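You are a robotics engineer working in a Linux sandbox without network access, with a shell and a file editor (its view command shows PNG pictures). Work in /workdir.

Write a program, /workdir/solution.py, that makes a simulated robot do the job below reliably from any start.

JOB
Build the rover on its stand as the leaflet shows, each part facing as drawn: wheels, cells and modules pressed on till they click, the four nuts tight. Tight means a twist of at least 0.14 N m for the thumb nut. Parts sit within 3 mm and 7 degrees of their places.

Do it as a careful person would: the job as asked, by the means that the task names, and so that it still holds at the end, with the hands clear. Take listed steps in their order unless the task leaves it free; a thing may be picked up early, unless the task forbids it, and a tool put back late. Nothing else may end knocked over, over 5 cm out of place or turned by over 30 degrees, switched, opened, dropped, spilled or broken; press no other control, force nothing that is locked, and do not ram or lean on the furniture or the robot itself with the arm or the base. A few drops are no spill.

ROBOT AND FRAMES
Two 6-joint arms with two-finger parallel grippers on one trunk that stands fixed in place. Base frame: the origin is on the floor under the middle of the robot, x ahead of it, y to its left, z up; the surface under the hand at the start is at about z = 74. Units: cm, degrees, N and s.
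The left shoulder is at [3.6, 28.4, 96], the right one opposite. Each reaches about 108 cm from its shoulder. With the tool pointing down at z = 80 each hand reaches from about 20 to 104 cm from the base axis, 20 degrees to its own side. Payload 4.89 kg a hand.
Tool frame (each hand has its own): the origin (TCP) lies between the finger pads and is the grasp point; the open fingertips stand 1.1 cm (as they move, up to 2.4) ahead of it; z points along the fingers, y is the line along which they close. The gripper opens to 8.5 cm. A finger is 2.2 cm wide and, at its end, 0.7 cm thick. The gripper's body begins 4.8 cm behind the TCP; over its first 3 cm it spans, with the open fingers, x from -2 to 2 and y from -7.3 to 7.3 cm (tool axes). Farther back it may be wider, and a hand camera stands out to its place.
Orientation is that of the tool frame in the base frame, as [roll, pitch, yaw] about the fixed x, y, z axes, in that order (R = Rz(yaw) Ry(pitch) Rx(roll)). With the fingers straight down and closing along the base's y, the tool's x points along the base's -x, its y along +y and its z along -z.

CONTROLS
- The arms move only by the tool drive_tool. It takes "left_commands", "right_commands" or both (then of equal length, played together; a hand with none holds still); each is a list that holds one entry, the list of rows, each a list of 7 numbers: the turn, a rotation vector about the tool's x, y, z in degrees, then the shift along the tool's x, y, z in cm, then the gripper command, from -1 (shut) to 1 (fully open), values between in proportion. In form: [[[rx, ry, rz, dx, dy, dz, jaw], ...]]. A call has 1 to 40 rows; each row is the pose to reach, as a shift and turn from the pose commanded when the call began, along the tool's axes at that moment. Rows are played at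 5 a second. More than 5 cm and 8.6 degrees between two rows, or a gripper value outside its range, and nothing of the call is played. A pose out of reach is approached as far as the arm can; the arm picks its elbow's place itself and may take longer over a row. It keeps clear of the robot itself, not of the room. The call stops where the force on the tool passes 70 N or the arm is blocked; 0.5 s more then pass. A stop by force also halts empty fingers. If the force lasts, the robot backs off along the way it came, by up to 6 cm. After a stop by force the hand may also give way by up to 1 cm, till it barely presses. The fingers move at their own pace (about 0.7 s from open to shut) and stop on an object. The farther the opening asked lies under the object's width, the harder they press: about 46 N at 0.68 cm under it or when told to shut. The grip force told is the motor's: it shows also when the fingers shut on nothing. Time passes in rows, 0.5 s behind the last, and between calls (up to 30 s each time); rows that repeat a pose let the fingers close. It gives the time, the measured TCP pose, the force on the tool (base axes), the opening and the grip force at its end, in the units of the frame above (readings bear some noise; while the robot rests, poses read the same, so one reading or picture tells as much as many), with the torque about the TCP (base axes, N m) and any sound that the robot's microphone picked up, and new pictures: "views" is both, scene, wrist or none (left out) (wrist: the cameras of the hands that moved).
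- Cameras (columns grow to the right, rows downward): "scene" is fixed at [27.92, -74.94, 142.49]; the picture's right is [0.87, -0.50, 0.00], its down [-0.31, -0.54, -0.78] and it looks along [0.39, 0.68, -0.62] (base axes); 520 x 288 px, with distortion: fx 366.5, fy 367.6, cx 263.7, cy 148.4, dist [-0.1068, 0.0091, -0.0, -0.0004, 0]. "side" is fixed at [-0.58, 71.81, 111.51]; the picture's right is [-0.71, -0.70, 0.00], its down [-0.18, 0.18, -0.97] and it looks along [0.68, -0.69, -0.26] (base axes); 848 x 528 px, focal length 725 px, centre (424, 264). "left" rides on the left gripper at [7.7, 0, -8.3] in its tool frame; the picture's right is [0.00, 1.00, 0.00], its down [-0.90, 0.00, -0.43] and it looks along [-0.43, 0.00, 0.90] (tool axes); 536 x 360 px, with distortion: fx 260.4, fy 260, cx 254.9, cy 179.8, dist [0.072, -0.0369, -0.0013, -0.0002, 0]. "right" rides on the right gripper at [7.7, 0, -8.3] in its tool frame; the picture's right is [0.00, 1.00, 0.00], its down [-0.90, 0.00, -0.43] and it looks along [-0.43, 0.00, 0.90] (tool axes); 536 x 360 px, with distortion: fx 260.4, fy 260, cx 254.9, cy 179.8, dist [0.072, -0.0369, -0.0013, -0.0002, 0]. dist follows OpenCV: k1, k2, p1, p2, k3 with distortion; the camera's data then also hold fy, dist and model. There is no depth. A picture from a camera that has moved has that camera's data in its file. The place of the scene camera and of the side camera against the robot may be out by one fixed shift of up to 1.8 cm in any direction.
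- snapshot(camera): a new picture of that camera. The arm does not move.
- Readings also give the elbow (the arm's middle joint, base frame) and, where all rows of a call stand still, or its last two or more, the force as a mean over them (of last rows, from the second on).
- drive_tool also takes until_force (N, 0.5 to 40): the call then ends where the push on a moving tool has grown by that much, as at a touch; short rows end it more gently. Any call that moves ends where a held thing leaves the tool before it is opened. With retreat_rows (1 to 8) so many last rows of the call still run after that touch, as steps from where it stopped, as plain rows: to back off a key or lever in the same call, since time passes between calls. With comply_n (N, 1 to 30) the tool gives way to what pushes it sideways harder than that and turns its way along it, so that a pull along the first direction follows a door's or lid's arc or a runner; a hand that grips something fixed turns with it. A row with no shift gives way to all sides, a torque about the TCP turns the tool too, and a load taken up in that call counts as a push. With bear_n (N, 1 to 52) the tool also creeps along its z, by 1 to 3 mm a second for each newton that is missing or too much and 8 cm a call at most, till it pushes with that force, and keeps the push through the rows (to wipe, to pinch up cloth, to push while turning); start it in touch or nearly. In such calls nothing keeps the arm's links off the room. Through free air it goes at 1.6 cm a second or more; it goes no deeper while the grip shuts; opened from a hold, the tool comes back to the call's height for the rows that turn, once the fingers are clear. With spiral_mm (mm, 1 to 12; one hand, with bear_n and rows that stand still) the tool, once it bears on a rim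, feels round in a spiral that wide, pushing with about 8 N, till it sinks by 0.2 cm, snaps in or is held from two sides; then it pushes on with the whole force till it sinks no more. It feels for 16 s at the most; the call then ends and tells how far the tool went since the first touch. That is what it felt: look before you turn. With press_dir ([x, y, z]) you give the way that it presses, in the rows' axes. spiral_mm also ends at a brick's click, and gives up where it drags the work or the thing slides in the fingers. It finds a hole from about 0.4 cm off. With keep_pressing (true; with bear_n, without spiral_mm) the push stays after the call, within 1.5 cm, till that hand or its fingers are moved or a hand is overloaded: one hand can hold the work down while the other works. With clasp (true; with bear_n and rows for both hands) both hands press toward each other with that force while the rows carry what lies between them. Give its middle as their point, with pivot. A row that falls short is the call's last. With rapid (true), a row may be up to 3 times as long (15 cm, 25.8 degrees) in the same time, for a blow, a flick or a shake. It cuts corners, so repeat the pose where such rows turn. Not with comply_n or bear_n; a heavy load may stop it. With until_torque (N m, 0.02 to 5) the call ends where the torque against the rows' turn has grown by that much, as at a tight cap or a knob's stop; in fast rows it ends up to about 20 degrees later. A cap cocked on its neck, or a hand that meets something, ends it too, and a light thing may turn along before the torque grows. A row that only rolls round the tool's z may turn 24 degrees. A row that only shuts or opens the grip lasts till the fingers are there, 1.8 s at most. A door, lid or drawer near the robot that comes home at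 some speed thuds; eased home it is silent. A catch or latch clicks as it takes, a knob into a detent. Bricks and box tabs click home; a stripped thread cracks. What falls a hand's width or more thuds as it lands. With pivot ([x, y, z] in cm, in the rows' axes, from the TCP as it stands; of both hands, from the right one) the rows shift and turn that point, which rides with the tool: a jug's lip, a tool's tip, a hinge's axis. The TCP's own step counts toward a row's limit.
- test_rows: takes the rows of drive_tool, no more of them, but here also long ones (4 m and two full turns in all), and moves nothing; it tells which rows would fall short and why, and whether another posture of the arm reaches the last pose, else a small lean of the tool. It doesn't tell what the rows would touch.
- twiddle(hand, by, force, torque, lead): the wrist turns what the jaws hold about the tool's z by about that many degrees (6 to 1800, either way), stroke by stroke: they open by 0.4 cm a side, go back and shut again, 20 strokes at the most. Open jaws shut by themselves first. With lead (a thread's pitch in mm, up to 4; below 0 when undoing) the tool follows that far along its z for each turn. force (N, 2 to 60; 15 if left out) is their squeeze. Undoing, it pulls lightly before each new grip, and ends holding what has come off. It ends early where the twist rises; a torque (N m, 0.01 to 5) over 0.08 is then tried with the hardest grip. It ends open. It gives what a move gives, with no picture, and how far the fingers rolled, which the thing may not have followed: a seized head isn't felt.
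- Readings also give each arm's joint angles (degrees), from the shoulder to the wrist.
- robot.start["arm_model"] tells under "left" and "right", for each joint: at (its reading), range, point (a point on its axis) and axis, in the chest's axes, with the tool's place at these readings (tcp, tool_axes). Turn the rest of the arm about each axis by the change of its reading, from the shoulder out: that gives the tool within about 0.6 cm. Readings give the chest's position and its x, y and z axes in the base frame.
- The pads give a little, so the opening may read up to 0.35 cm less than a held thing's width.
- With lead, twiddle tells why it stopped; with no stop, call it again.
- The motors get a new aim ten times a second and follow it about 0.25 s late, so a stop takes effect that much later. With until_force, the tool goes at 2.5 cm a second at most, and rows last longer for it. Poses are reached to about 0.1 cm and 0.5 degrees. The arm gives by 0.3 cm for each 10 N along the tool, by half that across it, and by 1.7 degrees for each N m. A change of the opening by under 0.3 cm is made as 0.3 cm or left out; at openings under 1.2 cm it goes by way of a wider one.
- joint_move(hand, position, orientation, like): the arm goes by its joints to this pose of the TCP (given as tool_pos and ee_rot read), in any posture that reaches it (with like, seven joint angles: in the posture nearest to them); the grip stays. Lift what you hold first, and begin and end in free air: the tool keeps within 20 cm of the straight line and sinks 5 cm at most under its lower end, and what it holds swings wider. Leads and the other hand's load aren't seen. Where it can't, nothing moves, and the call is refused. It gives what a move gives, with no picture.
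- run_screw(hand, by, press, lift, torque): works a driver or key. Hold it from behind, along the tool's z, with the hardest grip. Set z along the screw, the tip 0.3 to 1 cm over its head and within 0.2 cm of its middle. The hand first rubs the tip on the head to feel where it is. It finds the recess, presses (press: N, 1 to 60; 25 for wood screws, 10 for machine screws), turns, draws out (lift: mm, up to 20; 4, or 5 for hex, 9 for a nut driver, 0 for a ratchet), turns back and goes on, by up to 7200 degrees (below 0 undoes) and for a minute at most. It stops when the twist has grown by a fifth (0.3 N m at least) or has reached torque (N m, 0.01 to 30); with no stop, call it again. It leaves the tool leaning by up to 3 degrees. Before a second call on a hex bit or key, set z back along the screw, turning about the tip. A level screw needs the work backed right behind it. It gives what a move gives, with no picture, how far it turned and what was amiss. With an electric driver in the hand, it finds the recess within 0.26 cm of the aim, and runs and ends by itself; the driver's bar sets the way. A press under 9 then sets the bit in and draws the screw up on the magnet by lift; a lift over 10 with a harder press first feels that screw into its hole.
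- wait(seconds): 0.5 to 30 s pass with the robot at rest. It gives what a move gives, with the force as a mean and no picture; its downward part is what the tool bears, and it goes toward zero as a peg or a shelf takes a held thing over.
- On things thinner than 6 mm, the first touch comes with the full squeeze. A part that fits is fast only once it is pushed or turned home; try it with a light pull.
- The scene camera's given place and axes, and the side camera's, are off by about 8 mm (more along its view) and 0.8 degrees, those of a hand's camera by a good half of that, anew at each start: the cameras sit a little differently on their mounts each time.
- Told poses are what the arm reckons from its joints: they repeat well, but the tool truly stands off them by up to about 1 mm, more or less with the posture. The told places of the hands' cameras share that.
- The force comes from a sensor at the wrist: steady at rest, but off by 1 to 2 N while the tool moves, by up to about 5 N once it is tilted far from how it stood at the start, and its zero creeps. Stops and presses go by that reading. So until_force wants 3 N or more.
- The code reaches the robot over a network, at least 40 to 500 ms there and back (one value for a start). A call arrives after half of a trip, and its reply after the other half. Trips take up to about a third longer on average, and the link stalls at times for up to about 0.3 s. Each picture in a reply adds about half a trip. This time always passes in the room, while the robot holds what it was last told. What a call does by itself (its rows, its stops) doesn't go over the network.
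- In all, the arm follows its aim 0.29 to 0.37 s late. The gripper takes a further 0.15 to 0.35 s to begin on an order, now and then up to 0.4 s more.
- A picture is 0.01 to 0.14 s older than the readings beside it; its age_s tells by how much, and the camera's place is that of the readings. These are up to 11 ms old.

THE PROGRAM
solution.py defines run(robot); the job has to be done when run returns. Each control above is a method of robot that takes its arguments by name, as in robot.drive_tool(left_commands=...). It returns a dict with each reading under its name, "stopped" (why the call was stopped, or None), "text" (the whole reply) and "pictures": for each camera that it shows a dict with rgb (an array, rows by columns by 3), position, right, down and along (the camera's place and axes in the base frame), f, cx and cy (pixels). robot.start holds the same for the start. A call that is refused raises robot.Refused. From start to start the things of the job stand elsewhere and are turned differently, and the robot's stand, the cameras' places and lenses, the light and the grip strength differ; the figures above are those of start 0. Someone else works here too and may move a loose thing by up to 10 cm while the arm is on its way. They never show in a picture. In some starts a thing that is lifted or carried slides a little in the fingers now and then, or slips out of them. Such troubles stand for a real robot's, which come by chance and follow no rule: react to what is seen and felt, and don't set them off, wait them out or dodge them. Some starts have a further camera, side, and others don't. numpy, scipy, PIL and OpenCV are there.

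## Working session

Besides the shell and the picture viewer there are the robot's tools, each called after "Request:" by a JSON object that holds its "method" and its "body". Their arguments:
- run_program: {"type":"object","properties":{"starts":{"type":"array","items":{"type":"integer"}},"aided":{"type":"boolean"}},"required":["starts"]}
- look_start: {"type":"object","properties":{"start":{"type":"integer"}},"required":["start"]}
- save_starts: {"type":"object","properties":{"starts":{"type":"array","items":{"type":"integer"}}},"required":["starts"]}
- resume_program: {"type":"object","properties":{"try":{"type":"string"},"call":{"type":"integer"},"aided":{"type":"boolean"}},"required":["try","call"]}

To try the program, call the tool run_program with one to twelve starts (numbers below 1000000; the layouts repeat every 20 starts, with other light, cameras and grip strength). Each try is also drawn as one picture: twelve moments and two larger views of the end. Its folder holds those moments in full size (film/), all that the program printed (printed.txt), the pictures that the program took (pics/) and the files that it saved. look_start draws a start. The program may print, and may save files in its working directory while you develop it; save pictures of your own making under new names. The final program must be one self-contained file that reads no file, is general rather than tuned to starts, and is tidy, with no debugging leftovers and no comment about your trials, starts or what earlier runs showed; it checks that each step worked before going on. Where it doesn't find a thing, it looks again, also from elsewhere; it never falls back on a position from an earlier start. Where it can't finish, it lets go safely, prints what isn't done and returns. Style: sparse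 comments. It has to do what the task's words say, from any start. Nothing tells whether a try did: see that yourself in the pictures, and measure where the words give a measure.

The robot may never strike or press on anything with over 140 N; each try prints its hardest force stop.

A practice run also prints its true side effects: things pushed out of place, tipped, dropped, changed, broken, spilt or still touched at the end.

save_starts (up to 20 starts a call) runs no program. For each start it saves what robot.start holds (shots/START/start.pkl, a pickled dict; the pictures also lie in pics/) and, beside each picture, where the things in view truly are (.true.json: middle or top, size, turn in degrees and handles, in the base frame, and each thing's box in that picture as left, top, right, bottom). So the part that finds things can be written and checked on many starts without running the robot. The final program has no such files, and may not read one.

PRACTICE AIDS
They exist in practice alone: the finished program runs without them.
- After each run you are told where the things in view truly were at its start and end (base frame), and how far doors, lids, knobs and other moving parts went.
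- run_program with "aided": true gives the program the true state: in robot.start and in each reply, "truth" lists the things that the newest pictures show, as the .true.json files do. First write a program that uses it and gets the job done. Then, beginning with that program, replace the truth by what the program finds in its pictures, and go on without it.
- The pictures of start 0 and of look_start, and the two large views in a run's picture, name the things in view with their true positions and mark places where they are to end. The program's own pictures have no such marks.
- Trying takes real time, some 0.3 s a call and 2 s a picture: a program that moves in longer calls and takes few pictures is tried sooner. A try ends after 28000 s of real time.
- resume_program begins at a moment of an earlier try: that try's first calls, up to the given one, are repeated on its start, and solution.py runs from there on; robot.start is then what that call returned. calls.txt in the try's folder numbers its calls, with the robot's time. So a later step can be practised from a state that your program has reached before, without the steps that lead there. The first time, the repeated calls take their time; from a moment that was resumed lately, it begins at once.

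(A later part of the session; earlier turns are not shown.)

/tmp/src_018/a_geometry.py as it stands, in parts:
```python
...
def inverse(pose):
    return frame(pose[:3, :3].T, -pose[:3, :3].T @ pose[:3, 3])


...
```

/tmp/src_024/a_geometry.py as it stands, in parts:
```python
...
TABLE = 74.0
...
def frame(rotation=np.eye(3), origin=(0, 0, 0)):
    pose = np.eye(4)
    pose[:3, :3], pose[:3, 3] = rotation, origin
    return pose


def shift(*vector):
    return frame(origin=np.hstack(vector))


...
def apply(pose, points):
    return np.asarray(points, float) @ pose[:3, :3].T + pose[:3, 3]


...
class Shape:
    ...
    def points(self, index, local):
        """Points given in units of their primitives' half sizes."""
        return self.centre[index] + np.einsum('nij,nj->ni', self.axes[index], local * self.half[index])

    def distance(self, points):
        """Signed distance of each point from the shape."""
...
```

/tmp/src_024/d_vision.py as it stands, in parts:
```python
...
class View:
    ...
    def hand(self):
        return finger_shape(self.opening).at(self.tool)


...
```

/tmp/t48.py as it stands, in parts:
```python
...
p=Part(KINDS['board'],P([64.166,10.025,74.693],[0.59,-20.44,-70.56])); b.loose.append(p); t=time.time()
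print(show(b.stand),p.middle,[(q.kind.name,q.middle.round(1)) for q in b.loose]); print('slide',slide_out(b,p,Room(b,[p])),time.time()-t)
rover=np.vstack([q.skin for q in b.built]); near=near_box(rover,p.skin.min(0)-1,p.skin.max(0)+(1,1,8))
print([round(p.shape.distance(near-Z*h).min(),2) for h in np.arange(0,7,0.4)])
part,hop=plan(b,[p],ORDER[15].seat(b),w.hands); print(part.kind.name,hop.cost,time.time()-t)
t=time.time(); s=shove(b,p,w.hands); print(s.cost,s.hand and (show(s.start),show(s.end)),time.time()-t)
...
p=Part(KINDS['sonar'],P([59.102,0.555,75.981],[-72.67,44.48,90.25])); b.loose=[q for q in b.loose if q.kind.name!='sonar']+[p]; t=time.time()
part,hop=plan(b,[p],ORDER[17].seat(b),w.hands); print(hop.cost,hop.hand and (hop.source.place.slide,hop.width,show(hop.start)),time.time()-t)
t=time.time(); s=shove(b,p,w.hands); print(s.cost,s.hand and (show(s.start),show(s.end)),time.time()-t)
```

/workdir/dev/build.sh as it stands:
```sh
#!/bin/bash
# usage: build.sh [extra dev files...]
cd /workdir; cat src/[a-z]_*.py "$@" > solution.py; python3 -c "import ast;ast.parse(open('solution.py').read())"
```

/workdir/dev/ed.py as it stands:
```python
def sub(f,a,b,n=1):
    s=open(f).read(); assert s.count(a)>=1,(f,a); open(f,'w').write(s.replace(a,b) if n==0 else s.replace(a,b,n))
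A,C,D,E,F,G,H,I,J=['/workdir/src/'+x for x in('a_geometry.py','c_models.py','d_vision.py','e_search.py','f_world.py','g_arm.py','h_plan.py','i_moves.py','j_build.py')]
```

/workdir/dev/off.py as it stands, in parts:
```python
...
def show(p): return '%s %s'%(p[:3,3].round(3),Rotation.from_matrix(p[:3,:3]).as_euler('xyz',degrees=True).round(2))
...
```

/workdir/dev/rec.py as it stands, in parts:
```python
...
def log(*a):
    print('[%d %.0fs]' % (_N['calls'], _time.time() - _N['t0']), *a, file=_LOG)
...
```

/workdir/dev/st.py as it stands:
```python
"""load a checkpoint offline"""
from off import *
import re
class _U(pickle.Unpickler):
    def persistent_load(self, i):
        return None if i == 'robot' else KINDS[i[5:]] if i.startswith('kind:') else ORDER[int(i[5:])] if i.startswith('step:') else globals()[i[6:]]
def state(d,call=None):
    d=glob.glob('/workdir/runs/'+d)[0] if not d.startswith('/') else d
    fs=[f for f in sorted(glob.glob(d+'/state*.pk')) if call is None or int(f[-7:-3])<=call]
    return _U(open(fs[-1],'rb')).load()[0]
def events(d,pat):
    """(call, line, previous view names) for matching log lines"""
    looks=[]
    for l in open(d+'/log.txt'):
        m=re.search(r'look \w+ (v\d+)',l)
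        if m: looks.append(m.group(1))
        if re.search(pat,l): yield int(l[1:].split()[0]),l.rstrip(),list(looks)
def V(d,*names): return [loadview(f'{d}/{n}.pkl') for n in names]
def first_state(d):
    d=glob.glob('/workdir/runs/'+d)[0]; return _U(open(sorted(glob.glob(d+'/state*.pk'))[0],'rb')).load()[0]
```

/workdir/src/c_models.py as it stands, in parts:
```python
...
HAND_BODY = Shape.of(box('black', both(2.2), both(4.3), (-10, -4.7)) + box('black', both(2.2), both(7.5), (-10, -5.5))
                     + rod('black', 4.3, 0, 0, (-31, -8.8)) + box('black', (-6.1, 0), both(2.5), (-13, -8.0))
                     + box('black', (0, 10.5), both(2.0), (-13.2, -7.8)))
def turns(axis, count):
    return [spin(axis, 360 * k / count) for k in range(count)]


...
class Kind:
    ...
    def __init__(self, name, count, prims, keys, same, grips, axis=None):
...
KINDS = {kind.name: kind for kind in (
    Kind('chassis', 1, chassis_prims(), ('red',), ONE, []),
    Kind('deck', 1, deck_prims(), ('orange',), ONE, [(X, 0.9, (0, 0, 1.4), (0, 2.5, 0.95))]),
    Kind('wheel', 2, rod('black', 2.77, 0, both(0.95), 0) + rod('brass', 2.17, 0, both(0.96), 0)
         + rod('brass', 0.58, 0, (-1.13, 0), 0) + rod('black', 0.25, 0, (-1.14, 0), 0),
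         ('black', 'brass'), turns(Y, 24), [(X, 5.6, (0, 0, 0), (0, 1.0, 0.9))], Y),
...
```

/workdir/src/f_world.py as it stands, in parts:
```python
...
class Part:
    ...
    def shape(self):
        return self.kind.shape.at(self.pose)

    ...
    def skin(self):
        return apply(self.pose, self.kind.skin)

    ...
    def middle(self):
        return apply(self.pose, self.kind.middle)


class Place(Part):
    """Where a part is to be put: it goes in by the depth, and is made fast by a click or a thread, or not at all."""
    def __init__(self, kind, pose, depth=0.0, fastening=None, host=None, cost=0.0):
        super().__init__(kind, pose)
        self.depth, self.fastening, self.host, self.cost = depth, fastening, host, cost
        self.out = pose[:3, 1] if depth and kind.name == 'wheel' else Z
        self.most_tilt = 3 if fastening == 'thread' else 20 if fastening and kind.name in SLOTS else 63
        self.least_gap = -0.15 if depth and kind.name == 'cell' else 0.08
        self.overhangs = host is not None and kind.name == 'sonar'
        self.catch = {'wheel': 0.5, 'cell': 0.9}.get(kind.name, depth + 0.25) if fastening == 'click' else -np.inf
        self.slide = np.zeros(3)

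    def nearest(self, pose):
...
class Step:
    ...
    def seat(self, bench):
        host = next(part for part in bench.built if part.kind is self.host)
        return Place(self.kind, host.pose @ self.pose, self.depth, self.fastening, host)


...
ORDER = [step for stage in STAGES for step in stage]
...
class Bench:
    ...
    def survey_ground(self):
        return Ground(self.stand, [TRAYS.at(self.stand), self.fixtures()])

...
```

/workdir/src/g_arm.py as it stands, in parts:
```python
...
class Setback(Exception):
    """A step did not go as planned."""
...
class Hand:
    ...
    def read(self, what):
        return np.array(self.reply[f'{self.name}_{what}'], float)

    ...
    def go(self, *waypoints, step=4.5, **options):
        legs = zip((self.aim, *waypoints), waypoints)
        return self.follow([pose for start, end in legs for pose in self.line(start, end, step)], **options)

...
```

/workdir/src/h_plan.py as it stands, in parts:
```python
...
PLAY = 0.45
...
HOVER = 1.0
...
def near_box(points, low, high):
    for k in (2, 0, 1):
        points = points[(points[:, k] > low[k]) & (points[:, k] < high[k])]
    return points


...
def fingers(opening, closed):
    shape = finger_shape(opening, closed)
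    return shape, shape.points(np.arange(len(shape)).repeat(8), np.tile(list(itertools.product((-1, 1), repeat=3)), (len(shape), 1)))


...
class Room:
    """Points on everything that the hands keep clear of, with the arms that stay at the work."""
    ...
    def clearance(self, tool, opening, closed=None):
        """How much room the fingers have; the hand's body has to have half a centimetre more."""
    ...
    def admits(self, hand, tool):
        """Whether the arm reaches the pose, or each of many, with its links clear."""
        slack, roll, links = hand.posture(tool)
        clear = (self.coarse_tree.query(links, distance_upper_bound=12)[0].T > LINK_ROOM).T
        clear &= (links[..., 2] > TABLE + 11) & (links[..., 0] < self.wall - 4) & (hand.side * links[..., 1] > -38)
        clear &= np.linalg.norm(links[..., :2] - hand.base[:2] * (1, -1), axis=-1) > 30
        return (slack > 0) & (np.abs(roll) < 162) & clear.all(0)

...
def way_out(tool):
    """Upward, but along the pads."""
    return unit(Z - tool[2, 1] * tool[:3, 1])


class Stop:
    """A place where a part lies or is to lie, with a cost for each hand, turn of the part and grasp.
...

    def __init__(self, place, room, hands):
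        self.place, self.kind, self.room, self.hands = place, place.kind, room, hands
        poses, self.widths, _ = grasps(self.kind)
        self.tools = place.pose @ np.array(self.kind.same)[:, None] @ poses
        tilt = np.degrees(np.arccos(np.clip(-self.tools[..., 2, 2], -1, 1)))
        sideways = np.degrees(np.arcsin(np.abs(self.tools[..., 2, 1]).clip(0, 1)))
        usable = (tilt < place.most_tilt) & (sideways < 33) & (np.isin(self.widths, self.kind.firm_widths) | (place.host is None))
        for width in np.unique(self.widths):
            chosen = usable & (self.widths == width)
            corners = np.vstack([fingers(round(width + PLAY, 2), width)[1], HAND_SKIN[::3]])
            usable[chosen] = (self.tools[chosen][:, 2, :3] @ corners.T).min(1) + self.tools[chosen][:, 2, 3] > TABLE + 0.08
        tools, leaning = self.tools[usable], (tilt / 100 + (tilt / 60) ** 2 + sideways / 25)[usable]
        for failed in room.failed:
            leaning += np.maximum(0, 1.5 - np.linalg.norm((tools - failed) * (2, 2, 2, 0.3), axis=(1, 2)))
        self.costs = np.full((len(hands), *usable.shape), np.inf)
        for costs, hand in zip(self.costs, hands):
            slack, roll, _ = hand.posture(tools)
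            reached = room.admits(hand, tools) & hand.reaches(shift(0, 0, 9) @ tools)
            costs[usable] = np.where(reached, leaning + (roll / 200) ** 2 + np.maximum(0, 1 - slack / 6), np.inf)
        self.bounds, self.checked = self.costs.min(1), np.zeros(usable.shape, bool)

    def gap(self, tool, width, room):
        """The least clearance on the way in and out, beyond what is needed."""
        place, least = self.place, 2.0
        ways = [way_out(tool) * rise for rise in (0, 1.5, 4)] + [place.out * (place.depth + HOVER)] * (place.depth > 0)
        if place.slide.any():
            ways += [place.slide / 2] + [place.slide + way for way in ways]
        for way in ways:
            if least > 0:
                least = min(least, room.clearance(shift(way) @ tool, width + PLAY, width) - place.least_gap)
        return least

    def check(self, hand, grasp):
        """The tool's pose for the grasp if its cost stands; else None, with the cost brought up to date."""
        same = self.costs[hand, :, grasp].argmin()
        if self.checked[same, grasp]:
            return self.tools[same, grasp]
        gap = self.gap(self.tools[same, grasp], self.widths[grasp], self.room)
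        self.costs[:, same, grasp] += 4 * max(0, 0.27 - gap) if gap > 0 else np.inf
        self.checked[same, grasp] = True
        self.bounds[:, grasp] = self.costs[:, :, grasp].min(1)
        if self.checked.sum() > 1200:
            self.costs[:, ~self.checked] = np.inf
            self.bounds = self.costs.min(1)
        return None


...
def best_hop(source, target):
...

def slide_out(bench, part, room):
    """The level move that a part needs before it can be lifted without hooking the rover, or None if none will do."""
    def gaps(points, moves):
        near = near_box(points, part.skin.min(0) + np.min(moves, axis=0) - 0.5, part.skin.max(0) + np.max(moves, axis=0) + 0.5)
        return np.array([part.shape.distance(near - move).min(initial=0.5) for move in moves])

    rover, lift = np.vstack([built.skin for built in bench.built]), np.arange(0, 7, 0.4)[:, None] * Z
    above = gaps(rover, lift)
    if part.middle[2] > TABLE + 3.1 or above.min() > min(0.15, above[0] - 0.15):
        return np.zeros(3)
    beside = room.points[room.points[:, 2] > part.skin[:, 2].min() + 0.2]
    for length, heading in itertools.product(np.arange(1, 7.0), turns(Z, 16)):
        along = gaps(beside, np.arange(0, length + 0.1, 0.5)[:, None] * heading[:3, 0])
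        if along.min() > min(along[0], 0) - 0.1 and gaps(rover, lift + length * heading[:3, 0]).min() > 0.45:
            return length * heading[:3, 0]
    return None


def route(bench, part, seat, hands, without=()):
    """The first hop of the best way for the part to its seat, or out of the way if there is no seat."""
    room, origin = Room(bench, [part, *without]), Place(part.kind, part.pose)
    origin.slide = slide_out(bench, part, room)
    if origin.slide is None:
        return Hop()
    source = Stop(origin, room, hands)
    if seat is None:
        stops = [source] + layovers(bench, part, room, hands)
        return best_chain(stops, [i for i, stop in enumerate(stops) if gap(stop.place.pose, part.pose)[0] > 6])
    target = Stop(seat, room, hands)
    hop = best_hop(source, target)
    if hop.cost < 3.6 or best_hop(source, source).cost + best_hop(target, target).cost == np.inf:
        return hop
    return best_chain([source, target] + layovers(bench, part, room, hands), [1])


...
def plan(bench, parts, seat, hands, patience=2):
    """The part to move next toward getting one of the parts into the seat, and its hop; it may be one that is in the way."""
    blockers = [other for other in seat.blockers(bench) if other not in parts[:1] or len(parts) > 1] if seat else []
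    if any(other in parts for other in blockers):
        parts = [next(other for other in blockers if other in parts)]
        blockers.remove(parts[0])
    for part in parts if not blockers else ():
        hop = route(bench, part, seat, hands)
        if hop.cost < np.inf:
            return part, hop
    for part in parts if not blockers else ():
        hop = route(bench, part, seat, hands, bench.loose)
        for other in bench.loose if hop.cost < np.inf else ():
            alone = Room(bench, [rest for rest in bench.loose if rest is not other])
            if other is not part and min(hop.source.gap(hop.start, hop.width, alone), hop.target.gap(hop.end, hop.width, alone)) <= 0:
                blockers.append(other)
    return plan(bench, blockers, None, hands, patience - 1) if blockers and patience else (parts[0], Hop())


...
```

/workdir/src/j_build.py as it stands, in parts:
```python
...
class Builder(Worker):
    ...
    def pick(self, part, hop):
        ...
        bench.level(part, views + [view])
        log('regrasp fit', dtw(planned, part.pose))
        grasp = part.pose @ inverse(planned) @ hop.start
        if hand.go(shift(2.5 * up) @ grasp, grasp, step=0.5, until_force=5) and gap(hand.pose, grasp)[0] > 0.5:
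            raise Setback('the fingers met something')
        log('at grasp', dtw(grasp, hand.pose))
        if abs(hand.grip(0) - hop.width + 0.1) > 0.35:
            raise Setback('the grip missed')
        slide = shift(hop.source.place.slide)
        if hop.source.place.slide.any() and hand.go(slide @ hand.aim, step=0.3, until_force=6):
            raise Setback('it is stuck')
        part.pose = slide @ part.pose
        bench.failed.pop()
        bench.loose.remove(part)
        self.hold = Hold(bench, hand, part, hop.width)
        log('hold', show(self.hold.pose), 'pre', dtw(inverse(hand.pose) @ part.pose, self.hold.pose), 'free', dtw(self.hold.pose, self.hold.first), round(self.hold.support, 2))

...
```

```bash
cd /workdir/dev; cat > /tmp/e3.py <<'E'
from ed import *
sub(F,"        self.slide = np.zeros(3)\n","")
s=open(H).read()
a=s.index('    def gap(self, tool, width, room):'); b=s.index('    def check(self, hand, grasp):')
s=s[:a]+'''    def passage(self, tool, width, room):
        """The least clearance on the way in and out, beyond what is needed, and the slide with which the way out begins."""
        def least(ways):
            gaps = [0.3]
            for way in ways:
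                if gaps[-1] > 0:
                    gaps.append(room.clearance(shift(way) @ tool, width + PLAY, width) - place.least_gap)
            return min(gaps)

        place = self.place
        ways = [way_out(tool) * rise for rise in (0, 1.5, 4)] + [place.out * (place.depth + HOVER)] * (place.depth > 0)
        straight = least(ways)
        if straight <= 0 or self.slides is None:
            return straight, np.zeros(3)
        options = [(min(straight, least([slide / 2] + [slide + way for way in ways])), slide) for slide in self.slides]
        return max(options, key=lambda option: option[0], default=(0, np.zeros(3)))

'''+s[b:]
a=s.index('def slide_out('); b=s.index('    if seat is None:\n        stops = [source]')
s=s[:a]+'''def slides_out(bench, part, room):
    """None if a part can be lifted as it lies; else the level moves after which it won't hook the rover, the shortest first."""
    def gaps(points, moves):
        near = near_box(points, part.skin.min(0) + moves.min(0) - 0.5, part.skin.max(0) + moves.max(0) + 0.5)
        return np.array([part.shape.distance(near - move).min(initial=0.5) for move in moves])

    rover, lift = np.vstack([built.skin for built in bench.built]), np.arange(0, 7, 0.4)[:, None] * Z
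    above = gaps(rover, lift)
    if part.middle[2] > TABLE + 3.1 or above.min() > min(0.15, above[0] - 0.15):
        return None
    beside, found = room.points[room.points[:, 2] > part.skin[:, 2].min() + 0.2], []
    for heading in turns(Z, 16):
        moves = np.arange(0, 6.1, 0.5)[:, None] * heading[:3, 0]
        along = np.minimum.accumulate(gaps(beside, moves))
        found += itertools.islice((move for move in moves[along > min(along[0], 0) - 0.1] if gaps(rover, lift + move).min() > 0.45), 1)
    return sorted(found, key=np.linalg.norm)


def route(bench, part, seat, hands, without=()):
    """The first hop of the best way for the part to its seat, or out of the way if there is no seat."""
    room = Room(bench, [part, *without])
    source = Stop(Place(part.kind, part.pose), room, hands, slides_out(bench, part, room))
'''+s[b:]
open(H,'w').write(s)
sub(H,"""    def __init__(self, place, room, hands):
        self.place, self.kind, self.room, self.hands = place, place.kind, room, hands
""","""    def __init__(self, place, room, hands, slides=None):
        self.place, self.kind, self.room, self.hands, self.slides = place, place.kind, room, hands, slides
""")
sub(H,"gap = self.gap(self.tools[same, grasp], self.widths[grasp], self.room)","gap = self.passage(self.tools[same, grasp], self.widths[grasp], self.room)[0]")
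sub(H,"""            if other is not part and min(hop.source.gap(hop.start, hop.width, alone), hop.target.gap(hop.end, hop.width, alone)) <= 0:
""","""            ends = ((hop.source, hop.start), (hop.target, hop.end))
            if other is not part and any(stop.passage(tool, hop.width, alone)[0] <= 0 for stop, tool in ends):
""")
sub(J,"""        slide = shift(hop.source.place.slide)
        if hop.source.place.slide.any() and hand.go(slide @ hand.aim, step=0.3, until_force=6):
            raise Setback('it is stuck')
        part.pose = slide @ part.pose
""","""        slide = hop.source.passage(hop.start, hop.width, hop.source.room)[1]
        log('slide', slide)
        if slide.any() and hand.go(shift(slide) @ hand.aim, step=0.3, until_force=6):
            raise Setback('it is stuck')
        part.pose = shift(slide) @ part.pose
""")
E
PYTHONPATH=.:$PYTHONPATH python3 /tmp/e3.py; sed -i "s/slide_out(b,p,Room(b,\[p\]))/np.round(slides_out(b,p,Room(b,[p])),1).tolist()/; s/hop.source.place.slide/hop.source.passage(hop.start,hop.width,hop.source.room)/; /shove(/d; /near_box/d; /p.shape.distance/d; s/print(part.kind.name,hop.cost,/print(part.kind.name,hop.cost,hop.hand and hop.source.passage(hop.start,hop.width,hop.source.room),/" /tmp/t48.py; OMP_NUM_THREADS=1 PYTHONPATH=.:$PYTHONPATH python3 /tmp/t48.py; cat t18.py
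```

```text
--- 55 board
[54.996 18.004 73.988] [-0.05  0.04  0.02] [64.136 10.26  75.323] [('radio', array([41.1, 26.1, 75. ])), ('sonar', array([69. , 11. , 74.9])), ('driver', array([ 48.5, -15.5,  74.9])), ('board', array([64.1, 10.3, 75.3]))]
slide [[-0.4, -0.9, 0.0], [0.9, -0.4, 0.0], [-0.0, -1.0, 0.0], [0.4, -0.9, 0.0], [0.7, -0.7, 0.0], [-1.1, -1.1, 0.0], [2.0, 0.0, 0.0], [4.2, 1.7, 0.0], [4.2, 4.2, 0.0]] 1.7677369117736816
board inf None 18.25804305076599
--- 53 sonar
4.32342456998694 ((0.3, array([-0.383, -0.924,  0.   ])), np.float64(3.45), '[58.105 -0.633 77.582] [-163.13  -42.93   66.24]') 3.8402442932128906
from st import *
def chain(b,part,seat,H):
    txt=[]; t=time.time()
    for n in range(5):
        p,h=plan(b,[part],seat,H)
        if not h.hand:
            t0=time.time(); s=shove(b,p,H)
            if not s.hand: txt.append('NONE'); break
            d=(s.end-s.start)[:3,3]; txt.append('shove %s %s tilt %d z%.1f %.1fs'%(p.kind.name,d[:2].round(1),angle(s.start[:3,2],-Z),s.start[2,3],time.time()-t0)); p.pose=shift(d-0.3*unit(d))@p.pose; continue
        pl=h.target.place
        txt.append('%s%s%.1f(%d/%d)%s'%('' if p is part else '['+p.kind.name+']',h.hand.name[0],h.cost,angle(h.start[:3,2],-Z),angle(h.end[:3,2],-Z),'' if pl is seat else 'slot' if pl.depth else 'tab'))
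        if pl is seat: break
        p.pose=pl.pose if pl.depth else b.ground.settle(p.kind,pl.pose[None].copy())[0]
    return ' > '.join(txt)+' %.0fs'%(time.time()-t)
if __name__=='__main__':
    print({k.name:len(grasps(k)[0]) for k in KINDS.values() if k.grips})
    w=state('020_start9',451); b=w.bench; step=next(s for s in ORDER if s not in w.done)
    n=Part(KINDS['nut'],shift(48.54,2.18,75.27)@spin(X,180)); b.loose.append(n); print(chain(b,n,step.seat(b),w.hands))
    w=state('020_start12',470); b=w.bench; step=next(s for s in ORDER if s not in w.done)
    n=Part(KINDS['board'],frame(Rotation.from_euler('xyz',[0.47,-20.64,-92.89],degrees=True).as_matrix(),(47.182,-20.271,74.73))); b.loose.append(n); print(chain(b,n,step.seat(b),w.hands))
    w=state('020_start15',455); b=w.bench; step=next(s for s in ORDER if s not in w.done); b.loose+=[p for p in state('020_start15',42).bench.loose if p.kind.name=='driver']
    n=next(p for p in b.loose if p.kind.name=='driver'); p0=n.pose; print(chain(b,n,step.seat(b),w.hands))
    w=state('020_start15',42); b=w.bench;
    n=next(p for p in b.loose if p.kind.name=='driver'); print(chain(b,n,None,w.hands)[:200])
    w=state('020_start14',399); print([show(p.pose) for p in w.bench.loose if p.kind.name=='nut'])
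```

```bash
cd /workdir/dev; cat > /tmp/t49.py <<'E'
from st import *
def P(p,r): return frame(Rotation.from_euler('xyz',r,degrees=True).as_matrix(),p)
w=state('024_start55',550); b=w.bench; b.ground=b.survey_ground()
p=Part(KINDS['board'],P([64.166,10.025,74.693],[0.59,-20.44,-70.56])); b.loose.append(p)
room=Room(b,[p]); sl=slides_out(b,p,room)
for s in (None,sl):
    S=Stop(Place(p.kind,p.pose),room,w.hands,s); h=best_hop(S,S); print(h.cost,h.hand and show(h.start))
g=P([64.169,9.951,76.918],[179.44,-9.56,109.74])
print([round(room.clearance(shift(0,0,r)@g,5.4+PLAY,5.4),2) for r in (0,1.5,4)],[room.admits(h,g) for h in w.hands])
for s in sl: print(s.round(1),[round(room.clearance(shift(s*k+r*Z)@g,5.4+PLAY,5.4),2) for k,r in ((.5,0),(1,0),(1,1.5),(1,4))])
seat=ORDER[15].seat(b); print(seat.kind.name,len(b.built)); T=Stop(seat,room,w.hands); print(best_hop(T,T).cost)
print(route(b,p,seat,w.hands).cost, route(b,p,None,w.hands).cost)
E
OMP_NUM_THREADS=1 PYTHONPATH=.:$PYTHONPATH python3 /tmp/t49.py
```

```text
inf None
inf None
[np.float64(-0.45), np.float64(0.55), np.float64(1.07)] [np.True_, np.True_]
[-0.4 -0.9  0. ] [np.float64(-0.42), np.float64(-0.4), np.float64(0.67), np.float64(1.14)]
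[ 0.9 -0.4  0. ] [np.float64(-0.46), np.float64(-0.45), np.float64(0.65), np.float64(1.94)]
[-0. -1.  0.] [np.float64(-0.43), np.float64(-0.43), np.float64(0.67), np.float64(1.48)]
[ 0.4 -0.9  0. ] [np.float64(-0.43), np.float64(-0.45), np.float64(0.66), np.float64(1.74)]
[ 0.7 -0.7  0. ] [np.float64(-0.43), np.float64(-0.45), np.float64(0.65), np.float64(1.87)]
[-1.1 -1.1  0. ] [np.float64(-0.38), np.float64(-0.13), np.float64(0.74), np.float64(0.91)]
[2. 0. 0.] [np.float64(-0.43), np.float64(-0.46), np.float64(0.62), np.float64(1.96)]
[4.2 1.7 0. ] [np.float64(-0.46), np.float64(0.23), np.float64(0.69), np.float64(0.84)]
[4.2 4.2 0. ] [np.float64(-0.53), np.float64(-1.35), np.float64(-1.3), np.float64(-0.31)]
board 16
0.04689804752672411
inf inf
```

```bash
cd /workdir/dev; cat >> /tmp/t49.py <<'E'
loc=apply(inverse(g),room.points); d=HAND_BODY.distance(loc); print('body',d.min(),room.points[d.argmin()],loc[d.argmin()]); d=fingers(5.85,5.4)[0].distance(loc); print('fingers',d.min(),room.points[d.argmin()])
print([(q.kind.name,q.middle.round(1)) for q in b.built[-6:]])
E
OMP_NUM_THREADS=1 PYTHONPATH=.:$PYTHONPATH python3 /tmp/t49.py | tail -3; ls ../runs/024_start55/state* | tr '\n' ' '
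```

```text
body 1.2102574875875671 [63.865 12.602 81.905] [ 3.39   0.653 -4.481]
fingers -0.4541887765949779 [67.185 10.929 75.398]
[('spacer', array([63.4, 13.6, 78.4])), ('deck', array([54.9, 18.1, 80.5])), ('nut', array([63.5, 13.6, 81.7])), ('nut', array([46.9, 14.2, 81.7])), ('nut', array([46.9, 22.2, 81.7])), ('nut', array([63.5, 22.8, 81.7]))]
../runs/024_start55/state0042.pk ../runs/024_start55/state0081.pk ../runs/024_start55/state0148.pk ../runs/024_start55/state0171.pk ../runs/024_start55/state0205.pk ../runs/024_start55/state0243.pk ../runs/024_start55/state0271.pk ../runs/024_start55/state0295.pk ../runs/024_start55/state0319.pk ../runs/024_start55/state0343.pk ../runs/024_start55/state0376.pk ../runs/024_start55/state0399.pk ../runs/024_start55/state0422.pk ../runs/024_start55/state0446.pk ../runs/024_start55/state0465.pk ../runs/024_start55/state0489.pk ../runs/024_start55/state0513.pk ../runs/024_start55/state0536.pk ../runs/024_start55/state0550.pk ../runs/024_start55/state0647.pk ../runs/024_start55/state0711.pk ../runs/024_start55/state0835.pk ../runs/024_start55/state0953.pk ../runs/024_start55/state1082.pk ../runs/024_start55/state1200.pk ../runs/024_start55/state1213.pk ../runs/024_start55/state1344.pk ../runs/024_start55/state1372.pk 
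```

```bash
cd /workdir/dev; cat > /tmp/t49.py <<'E'
from t18 import *
def P(p,r): return frame(Rotation.from_euler('xyz',r,degrees=True).as_matrix(),p)
w=state('024_start55',550); b=w.bench; b.ground=b.survey_ground(); b.loose=[q for q in b.loose if q.kind.name!='sonar']
p=Part(KINDS['board'],P([64.166,10.025,74.693],[0.59,-20.44,-70.56])); b.loose.append(p)
part,hop=plan(b,[p],ORDER[15].seat(b),w.hands); print(hop.cost,hop.source.passage(hop.start,hop.width,hop.source.room))
E
OMP_NUM_THREADS=1 PYTHONPATH=.:$PYTHONPATH python3 /tmp/t49.py; time OMP_NUM_THREADS=1 PYTHONPATH=.:$PYTHONPATH timeout 560 python3 t20.py 0 110
```

```text
1.0278767888048885 (np.float64(0.18275681698909063), array([-0.383, -0.924,  0.   ]))
near 55 shoved 8 bad 6
   18 14 7 spacer [5.5 7.5 1.8] [0. 0. 1.] NONE 33s
   37 8 13 nut [ 4.2 -6.1  0.7] [ 0. -0. -1.] NONE 29s
   40 12 13 nut [-5.2  6.1  1. ] [ 0.  -0.7  0.7] NONE 35s
   52 14 11 nut [ 5.8 -5.8  1. ] [-0. -1. -0.] NONE 30s
   66 14 17 sonar [-8.7 -2.5  0.7] [-1.  0. -0.] NONE 29s
   80 14 13 nut [3.  5.1 0.6] [0. 0. 1.] NONE 27s
aboard 34 shoved 1 bad 1
   61 11 7 spacer [-8.4 -2.1  3.3] [ 0. -1. -0.] NONE 25s
real	6m40.132s
user	12m55.205s
sys	0m2.536s
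```

```bash
cd /workdir/dev; cat t35.py | head -30; time OMP_NUM_THREADS=1 PYTHONPATH=.:$PYTHONPATH timeout 570 python3 t35.py board driver sonar radio nut 2>&1 | cut -c1-150 | tail -60
```

```text
"""every resting attitude of every kind in the open: is there a chain?"""
from t18 import *
from multiprocessing import Pool
import warnings; warnings.simplefilter('ignore')
def setup(name,s=23):
    w=first_state('022_start%d'%s); b=w.bench
    i=next(i for i,st in enumerate(ORDER) if st.kind.name==name); step=ORDER[i]
    for st in ORDER[:i]:
        seat=st.seat(b); b.built.append(Part(st.kind,seat.pose)); b.loose.remove(next(p for p in b.loose if p.kind is st.kind))
    b.ground=b.survey_ground(); return w,b,step,next(p for p in b.loose if p.kind is step.kind)
def stability(k,rest):
    sk=apply(rest,k.skin); m=apply(rest,k.middle); low=sk[sk[:,2]<sk[:,2].min()+0.04]
    margin=-ConvexHull(low[:,:2]-m[:2],qhull_options='QJ').equations[:,2].max(); return np.degrees(np.arctan2(margin,m[2]-sk[:,2].min()))
def one(job):
    name,j,yaw=job; w,b,step,part=setup(name); k=part.kind; rest=resting(k)[1][j]
    spot=free_spots(b,part,Room(b,[part]))[0][0]; pose=spin(Z,yaw)@rest
    part.pose=k.squared(b.ground.settle(k,moved(pose,spot-apply(pose,k.middle))[None])[0])
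    return name,rest[2,:3].round(2),'stab %.0f'%stability(k,rest),yaw,chain(b,part,step.seat(b),w.hands)
if __name__=='__main__':
    jobs=[(n,j,yaw) for n in sys.argv[1:] for j in range(len(resting(KINDS[n])[1])) for yaw in (20,)]
    for r in Pool(2).map(one,jobs,1): print(*r[:4],r[4][:150].replace('shove','SHOVE'))
board [ 0.12  0.   -0.99] stab 24 20 r3.1(38/54)tab > r2.5(35/45)tab > r0.1(0/0) 2s
board [-0.  0.  1.] stab 11 20 r0.1(0/0) 0s
board [-0.38  0.    0.92] stab 11 20 r0.3(7/14) 0s
board [0.38 0.   0.92] stab 11 20 r0.3(7/15) 0s
board [-0.99  0.    0.15] stab 10 20 r3.0(36/45)tab > r0.1(0/0) 1s
board [ 0.99 -0.    0.15] stab 10 20 r2.5(36/45)tab > r0.1(0/0) 1s
board [ 0.99  0.   -0.13] stab 4 20 r3.4(37/59)tab > r0.1(0/0) 1s
board [-0.   -0.99  0.15] stab 6 20 r2.6(36/45)tab > r0.1(0/0) 1s
board [0.   0.99 0.15] stab 6 20 r2.3(51/30)tab > r0.1(0/0) 1s
driver [ 0.98  0.   -0.21] stab 18 20 l0.8(12/9)tab > l3.0(20/59)tab > l0.3(0/0) 4s
driver [1. 0. 0.] stab 5 20 l0.6(0/9)tab > l2.9(20/59)tab > l0.3(0/0) 4s
driver [-0.99  0.    0.16] stab 14 20 l0.7(5/5)tab > l3.1(20/59)tab > l0.4(0/0) 4s
driver [ 0.  0. -1.] stab 35 20 l0.0(0/0)tab > l4.2(45/54)tab > l2.9(20/59)tab > l0.3(0/0) 6s
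driver [-0.71  0.    0.7 ] stab 3 20 l1.4(15/30)tab > l0.4(0/0) 2s
driver [-0.    0.88 -0.48] stab 23 20 l1.7(31/30)tab > l4.5(45/54)tab > l2.9(20/59)tab > l0.3(0/0) 8s
driver [0. 0. 1.] stab 10 20 l0.5(0/0) 0s
driver [0.   0.99 0.16] stab 13 20 l3.0(20/59)tab > l0.4(0/0) 3s
driver [-0. -1.  0.] stab 4 20 l3.2(59/30)tab > l0.3(0/0) 2s
driver [-0.   -0.81  0.59] stab 6 20 l2.0(39/15) 0s
sonar [-1.  0. -0.] stab 60 20 r1.8(0/0)tab > r5.1(59/29)slot > l0.2(0/0) 4s
sonar [ 1. -0.  0.] stab 19 20 r2.7(44/45)slot > l0.2(0/0) 3s
sonar [ 0.86 -0.    0.52] stab 11 20 r1.4(43/15) 0s
sonar [ 0.26  0.   -0.96] stab 16 20 r2.1(44/29)tab > r2.8(44/45)slot > l0.2(0/0) 4s
sonar [ 0.  0. -1.] stab -1 20 r2.9(29/60)tab > r2.4(44/44)slot > r0.7(0/0) 4s
sonar [-0.    0.65  0.76] stab 1 20 r3.1(25/14)slot > l0.2(0/0) 2s
sonar [-0.   -0.65  0.76] stab 1 20 l2.8(25/15)slot > l0.2(0/0) 2s
sonar [0. 0. 1.] stab 2 20 r0.2(0/0) 0s
sonar [0.19 0.98 0.  ] stab 6 20 r4.9(60/30)slot > r0.7(0/0) 2s
sonar [ 0.19 -0.98  0.  ] stab 6 20 r5.1(46/45)slot > l0.2(0/0) 2s
sonar [0. 1. 0.] stab -1 20 r4.4(59/30)slot > r0.7(0/0) 3s
sonar [-0. -1.  0.] stab -1 20 r4.6(44/45)slot > l0.2(0/0) 2s
sonar [ 0.42 -0.86 -0.28] stab 1 20 r4.1(37/30)tab > r2.4(44/44)slot > r0.7(0/0) 4s
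sonar [ 0.42  0.86 -0.28] stab 1 20 r8.0(52/60)slot > r0.7(0/0) 2s
radio [1. 0. 0.] stab 26 20 r3.0(44/45)tab > l0.2(0/0) 1s
radio [-0.66  0.66 -0.36] stab 0 20 SHOVE radio [2.5 0. ] tilt 0 z78.6 0.1s > SHOVE radio [2.5 0. ] tilt 0 z78.6 0.1s > SHOVE radio [2.5 0. ] tilt 0 z
radio [-0.  0.  1.] stab 12 20 l0.2(0/0) 0s
radio [ 0.  0. -1.] stab 4 20 r2.8(45/45)tab > r3.0(44/45)tab > l0.2(0/0) 3s
nut [0. 0. 1.] stab 47 20 l0.4(0/0) 1s
nut [ 0.  0. -1.] stab 58 20 l3.7(59/30)tab > l3.0(59/30)tab > l0.4(0/0) 10s
nut [-0.12  0.7   0.7 ] stab -2 20 l1.6(45/0) 0s
nut [-0.06  1.    0.  ] stab 7 20 l3.5(44/45)tab > l0.4(0/0) 4s
real	0m52.259s
user	1m36.503s
sys	0m1.326s
```

```bash
cd /workdir && cp -r src /tmp/src_026 && dev/build.sh dev/rec.py; df -h /workdir | tail -1; du -sh runs
```

```text
/dev/vda        252G   14G   68G  17% /
12G	runs
```

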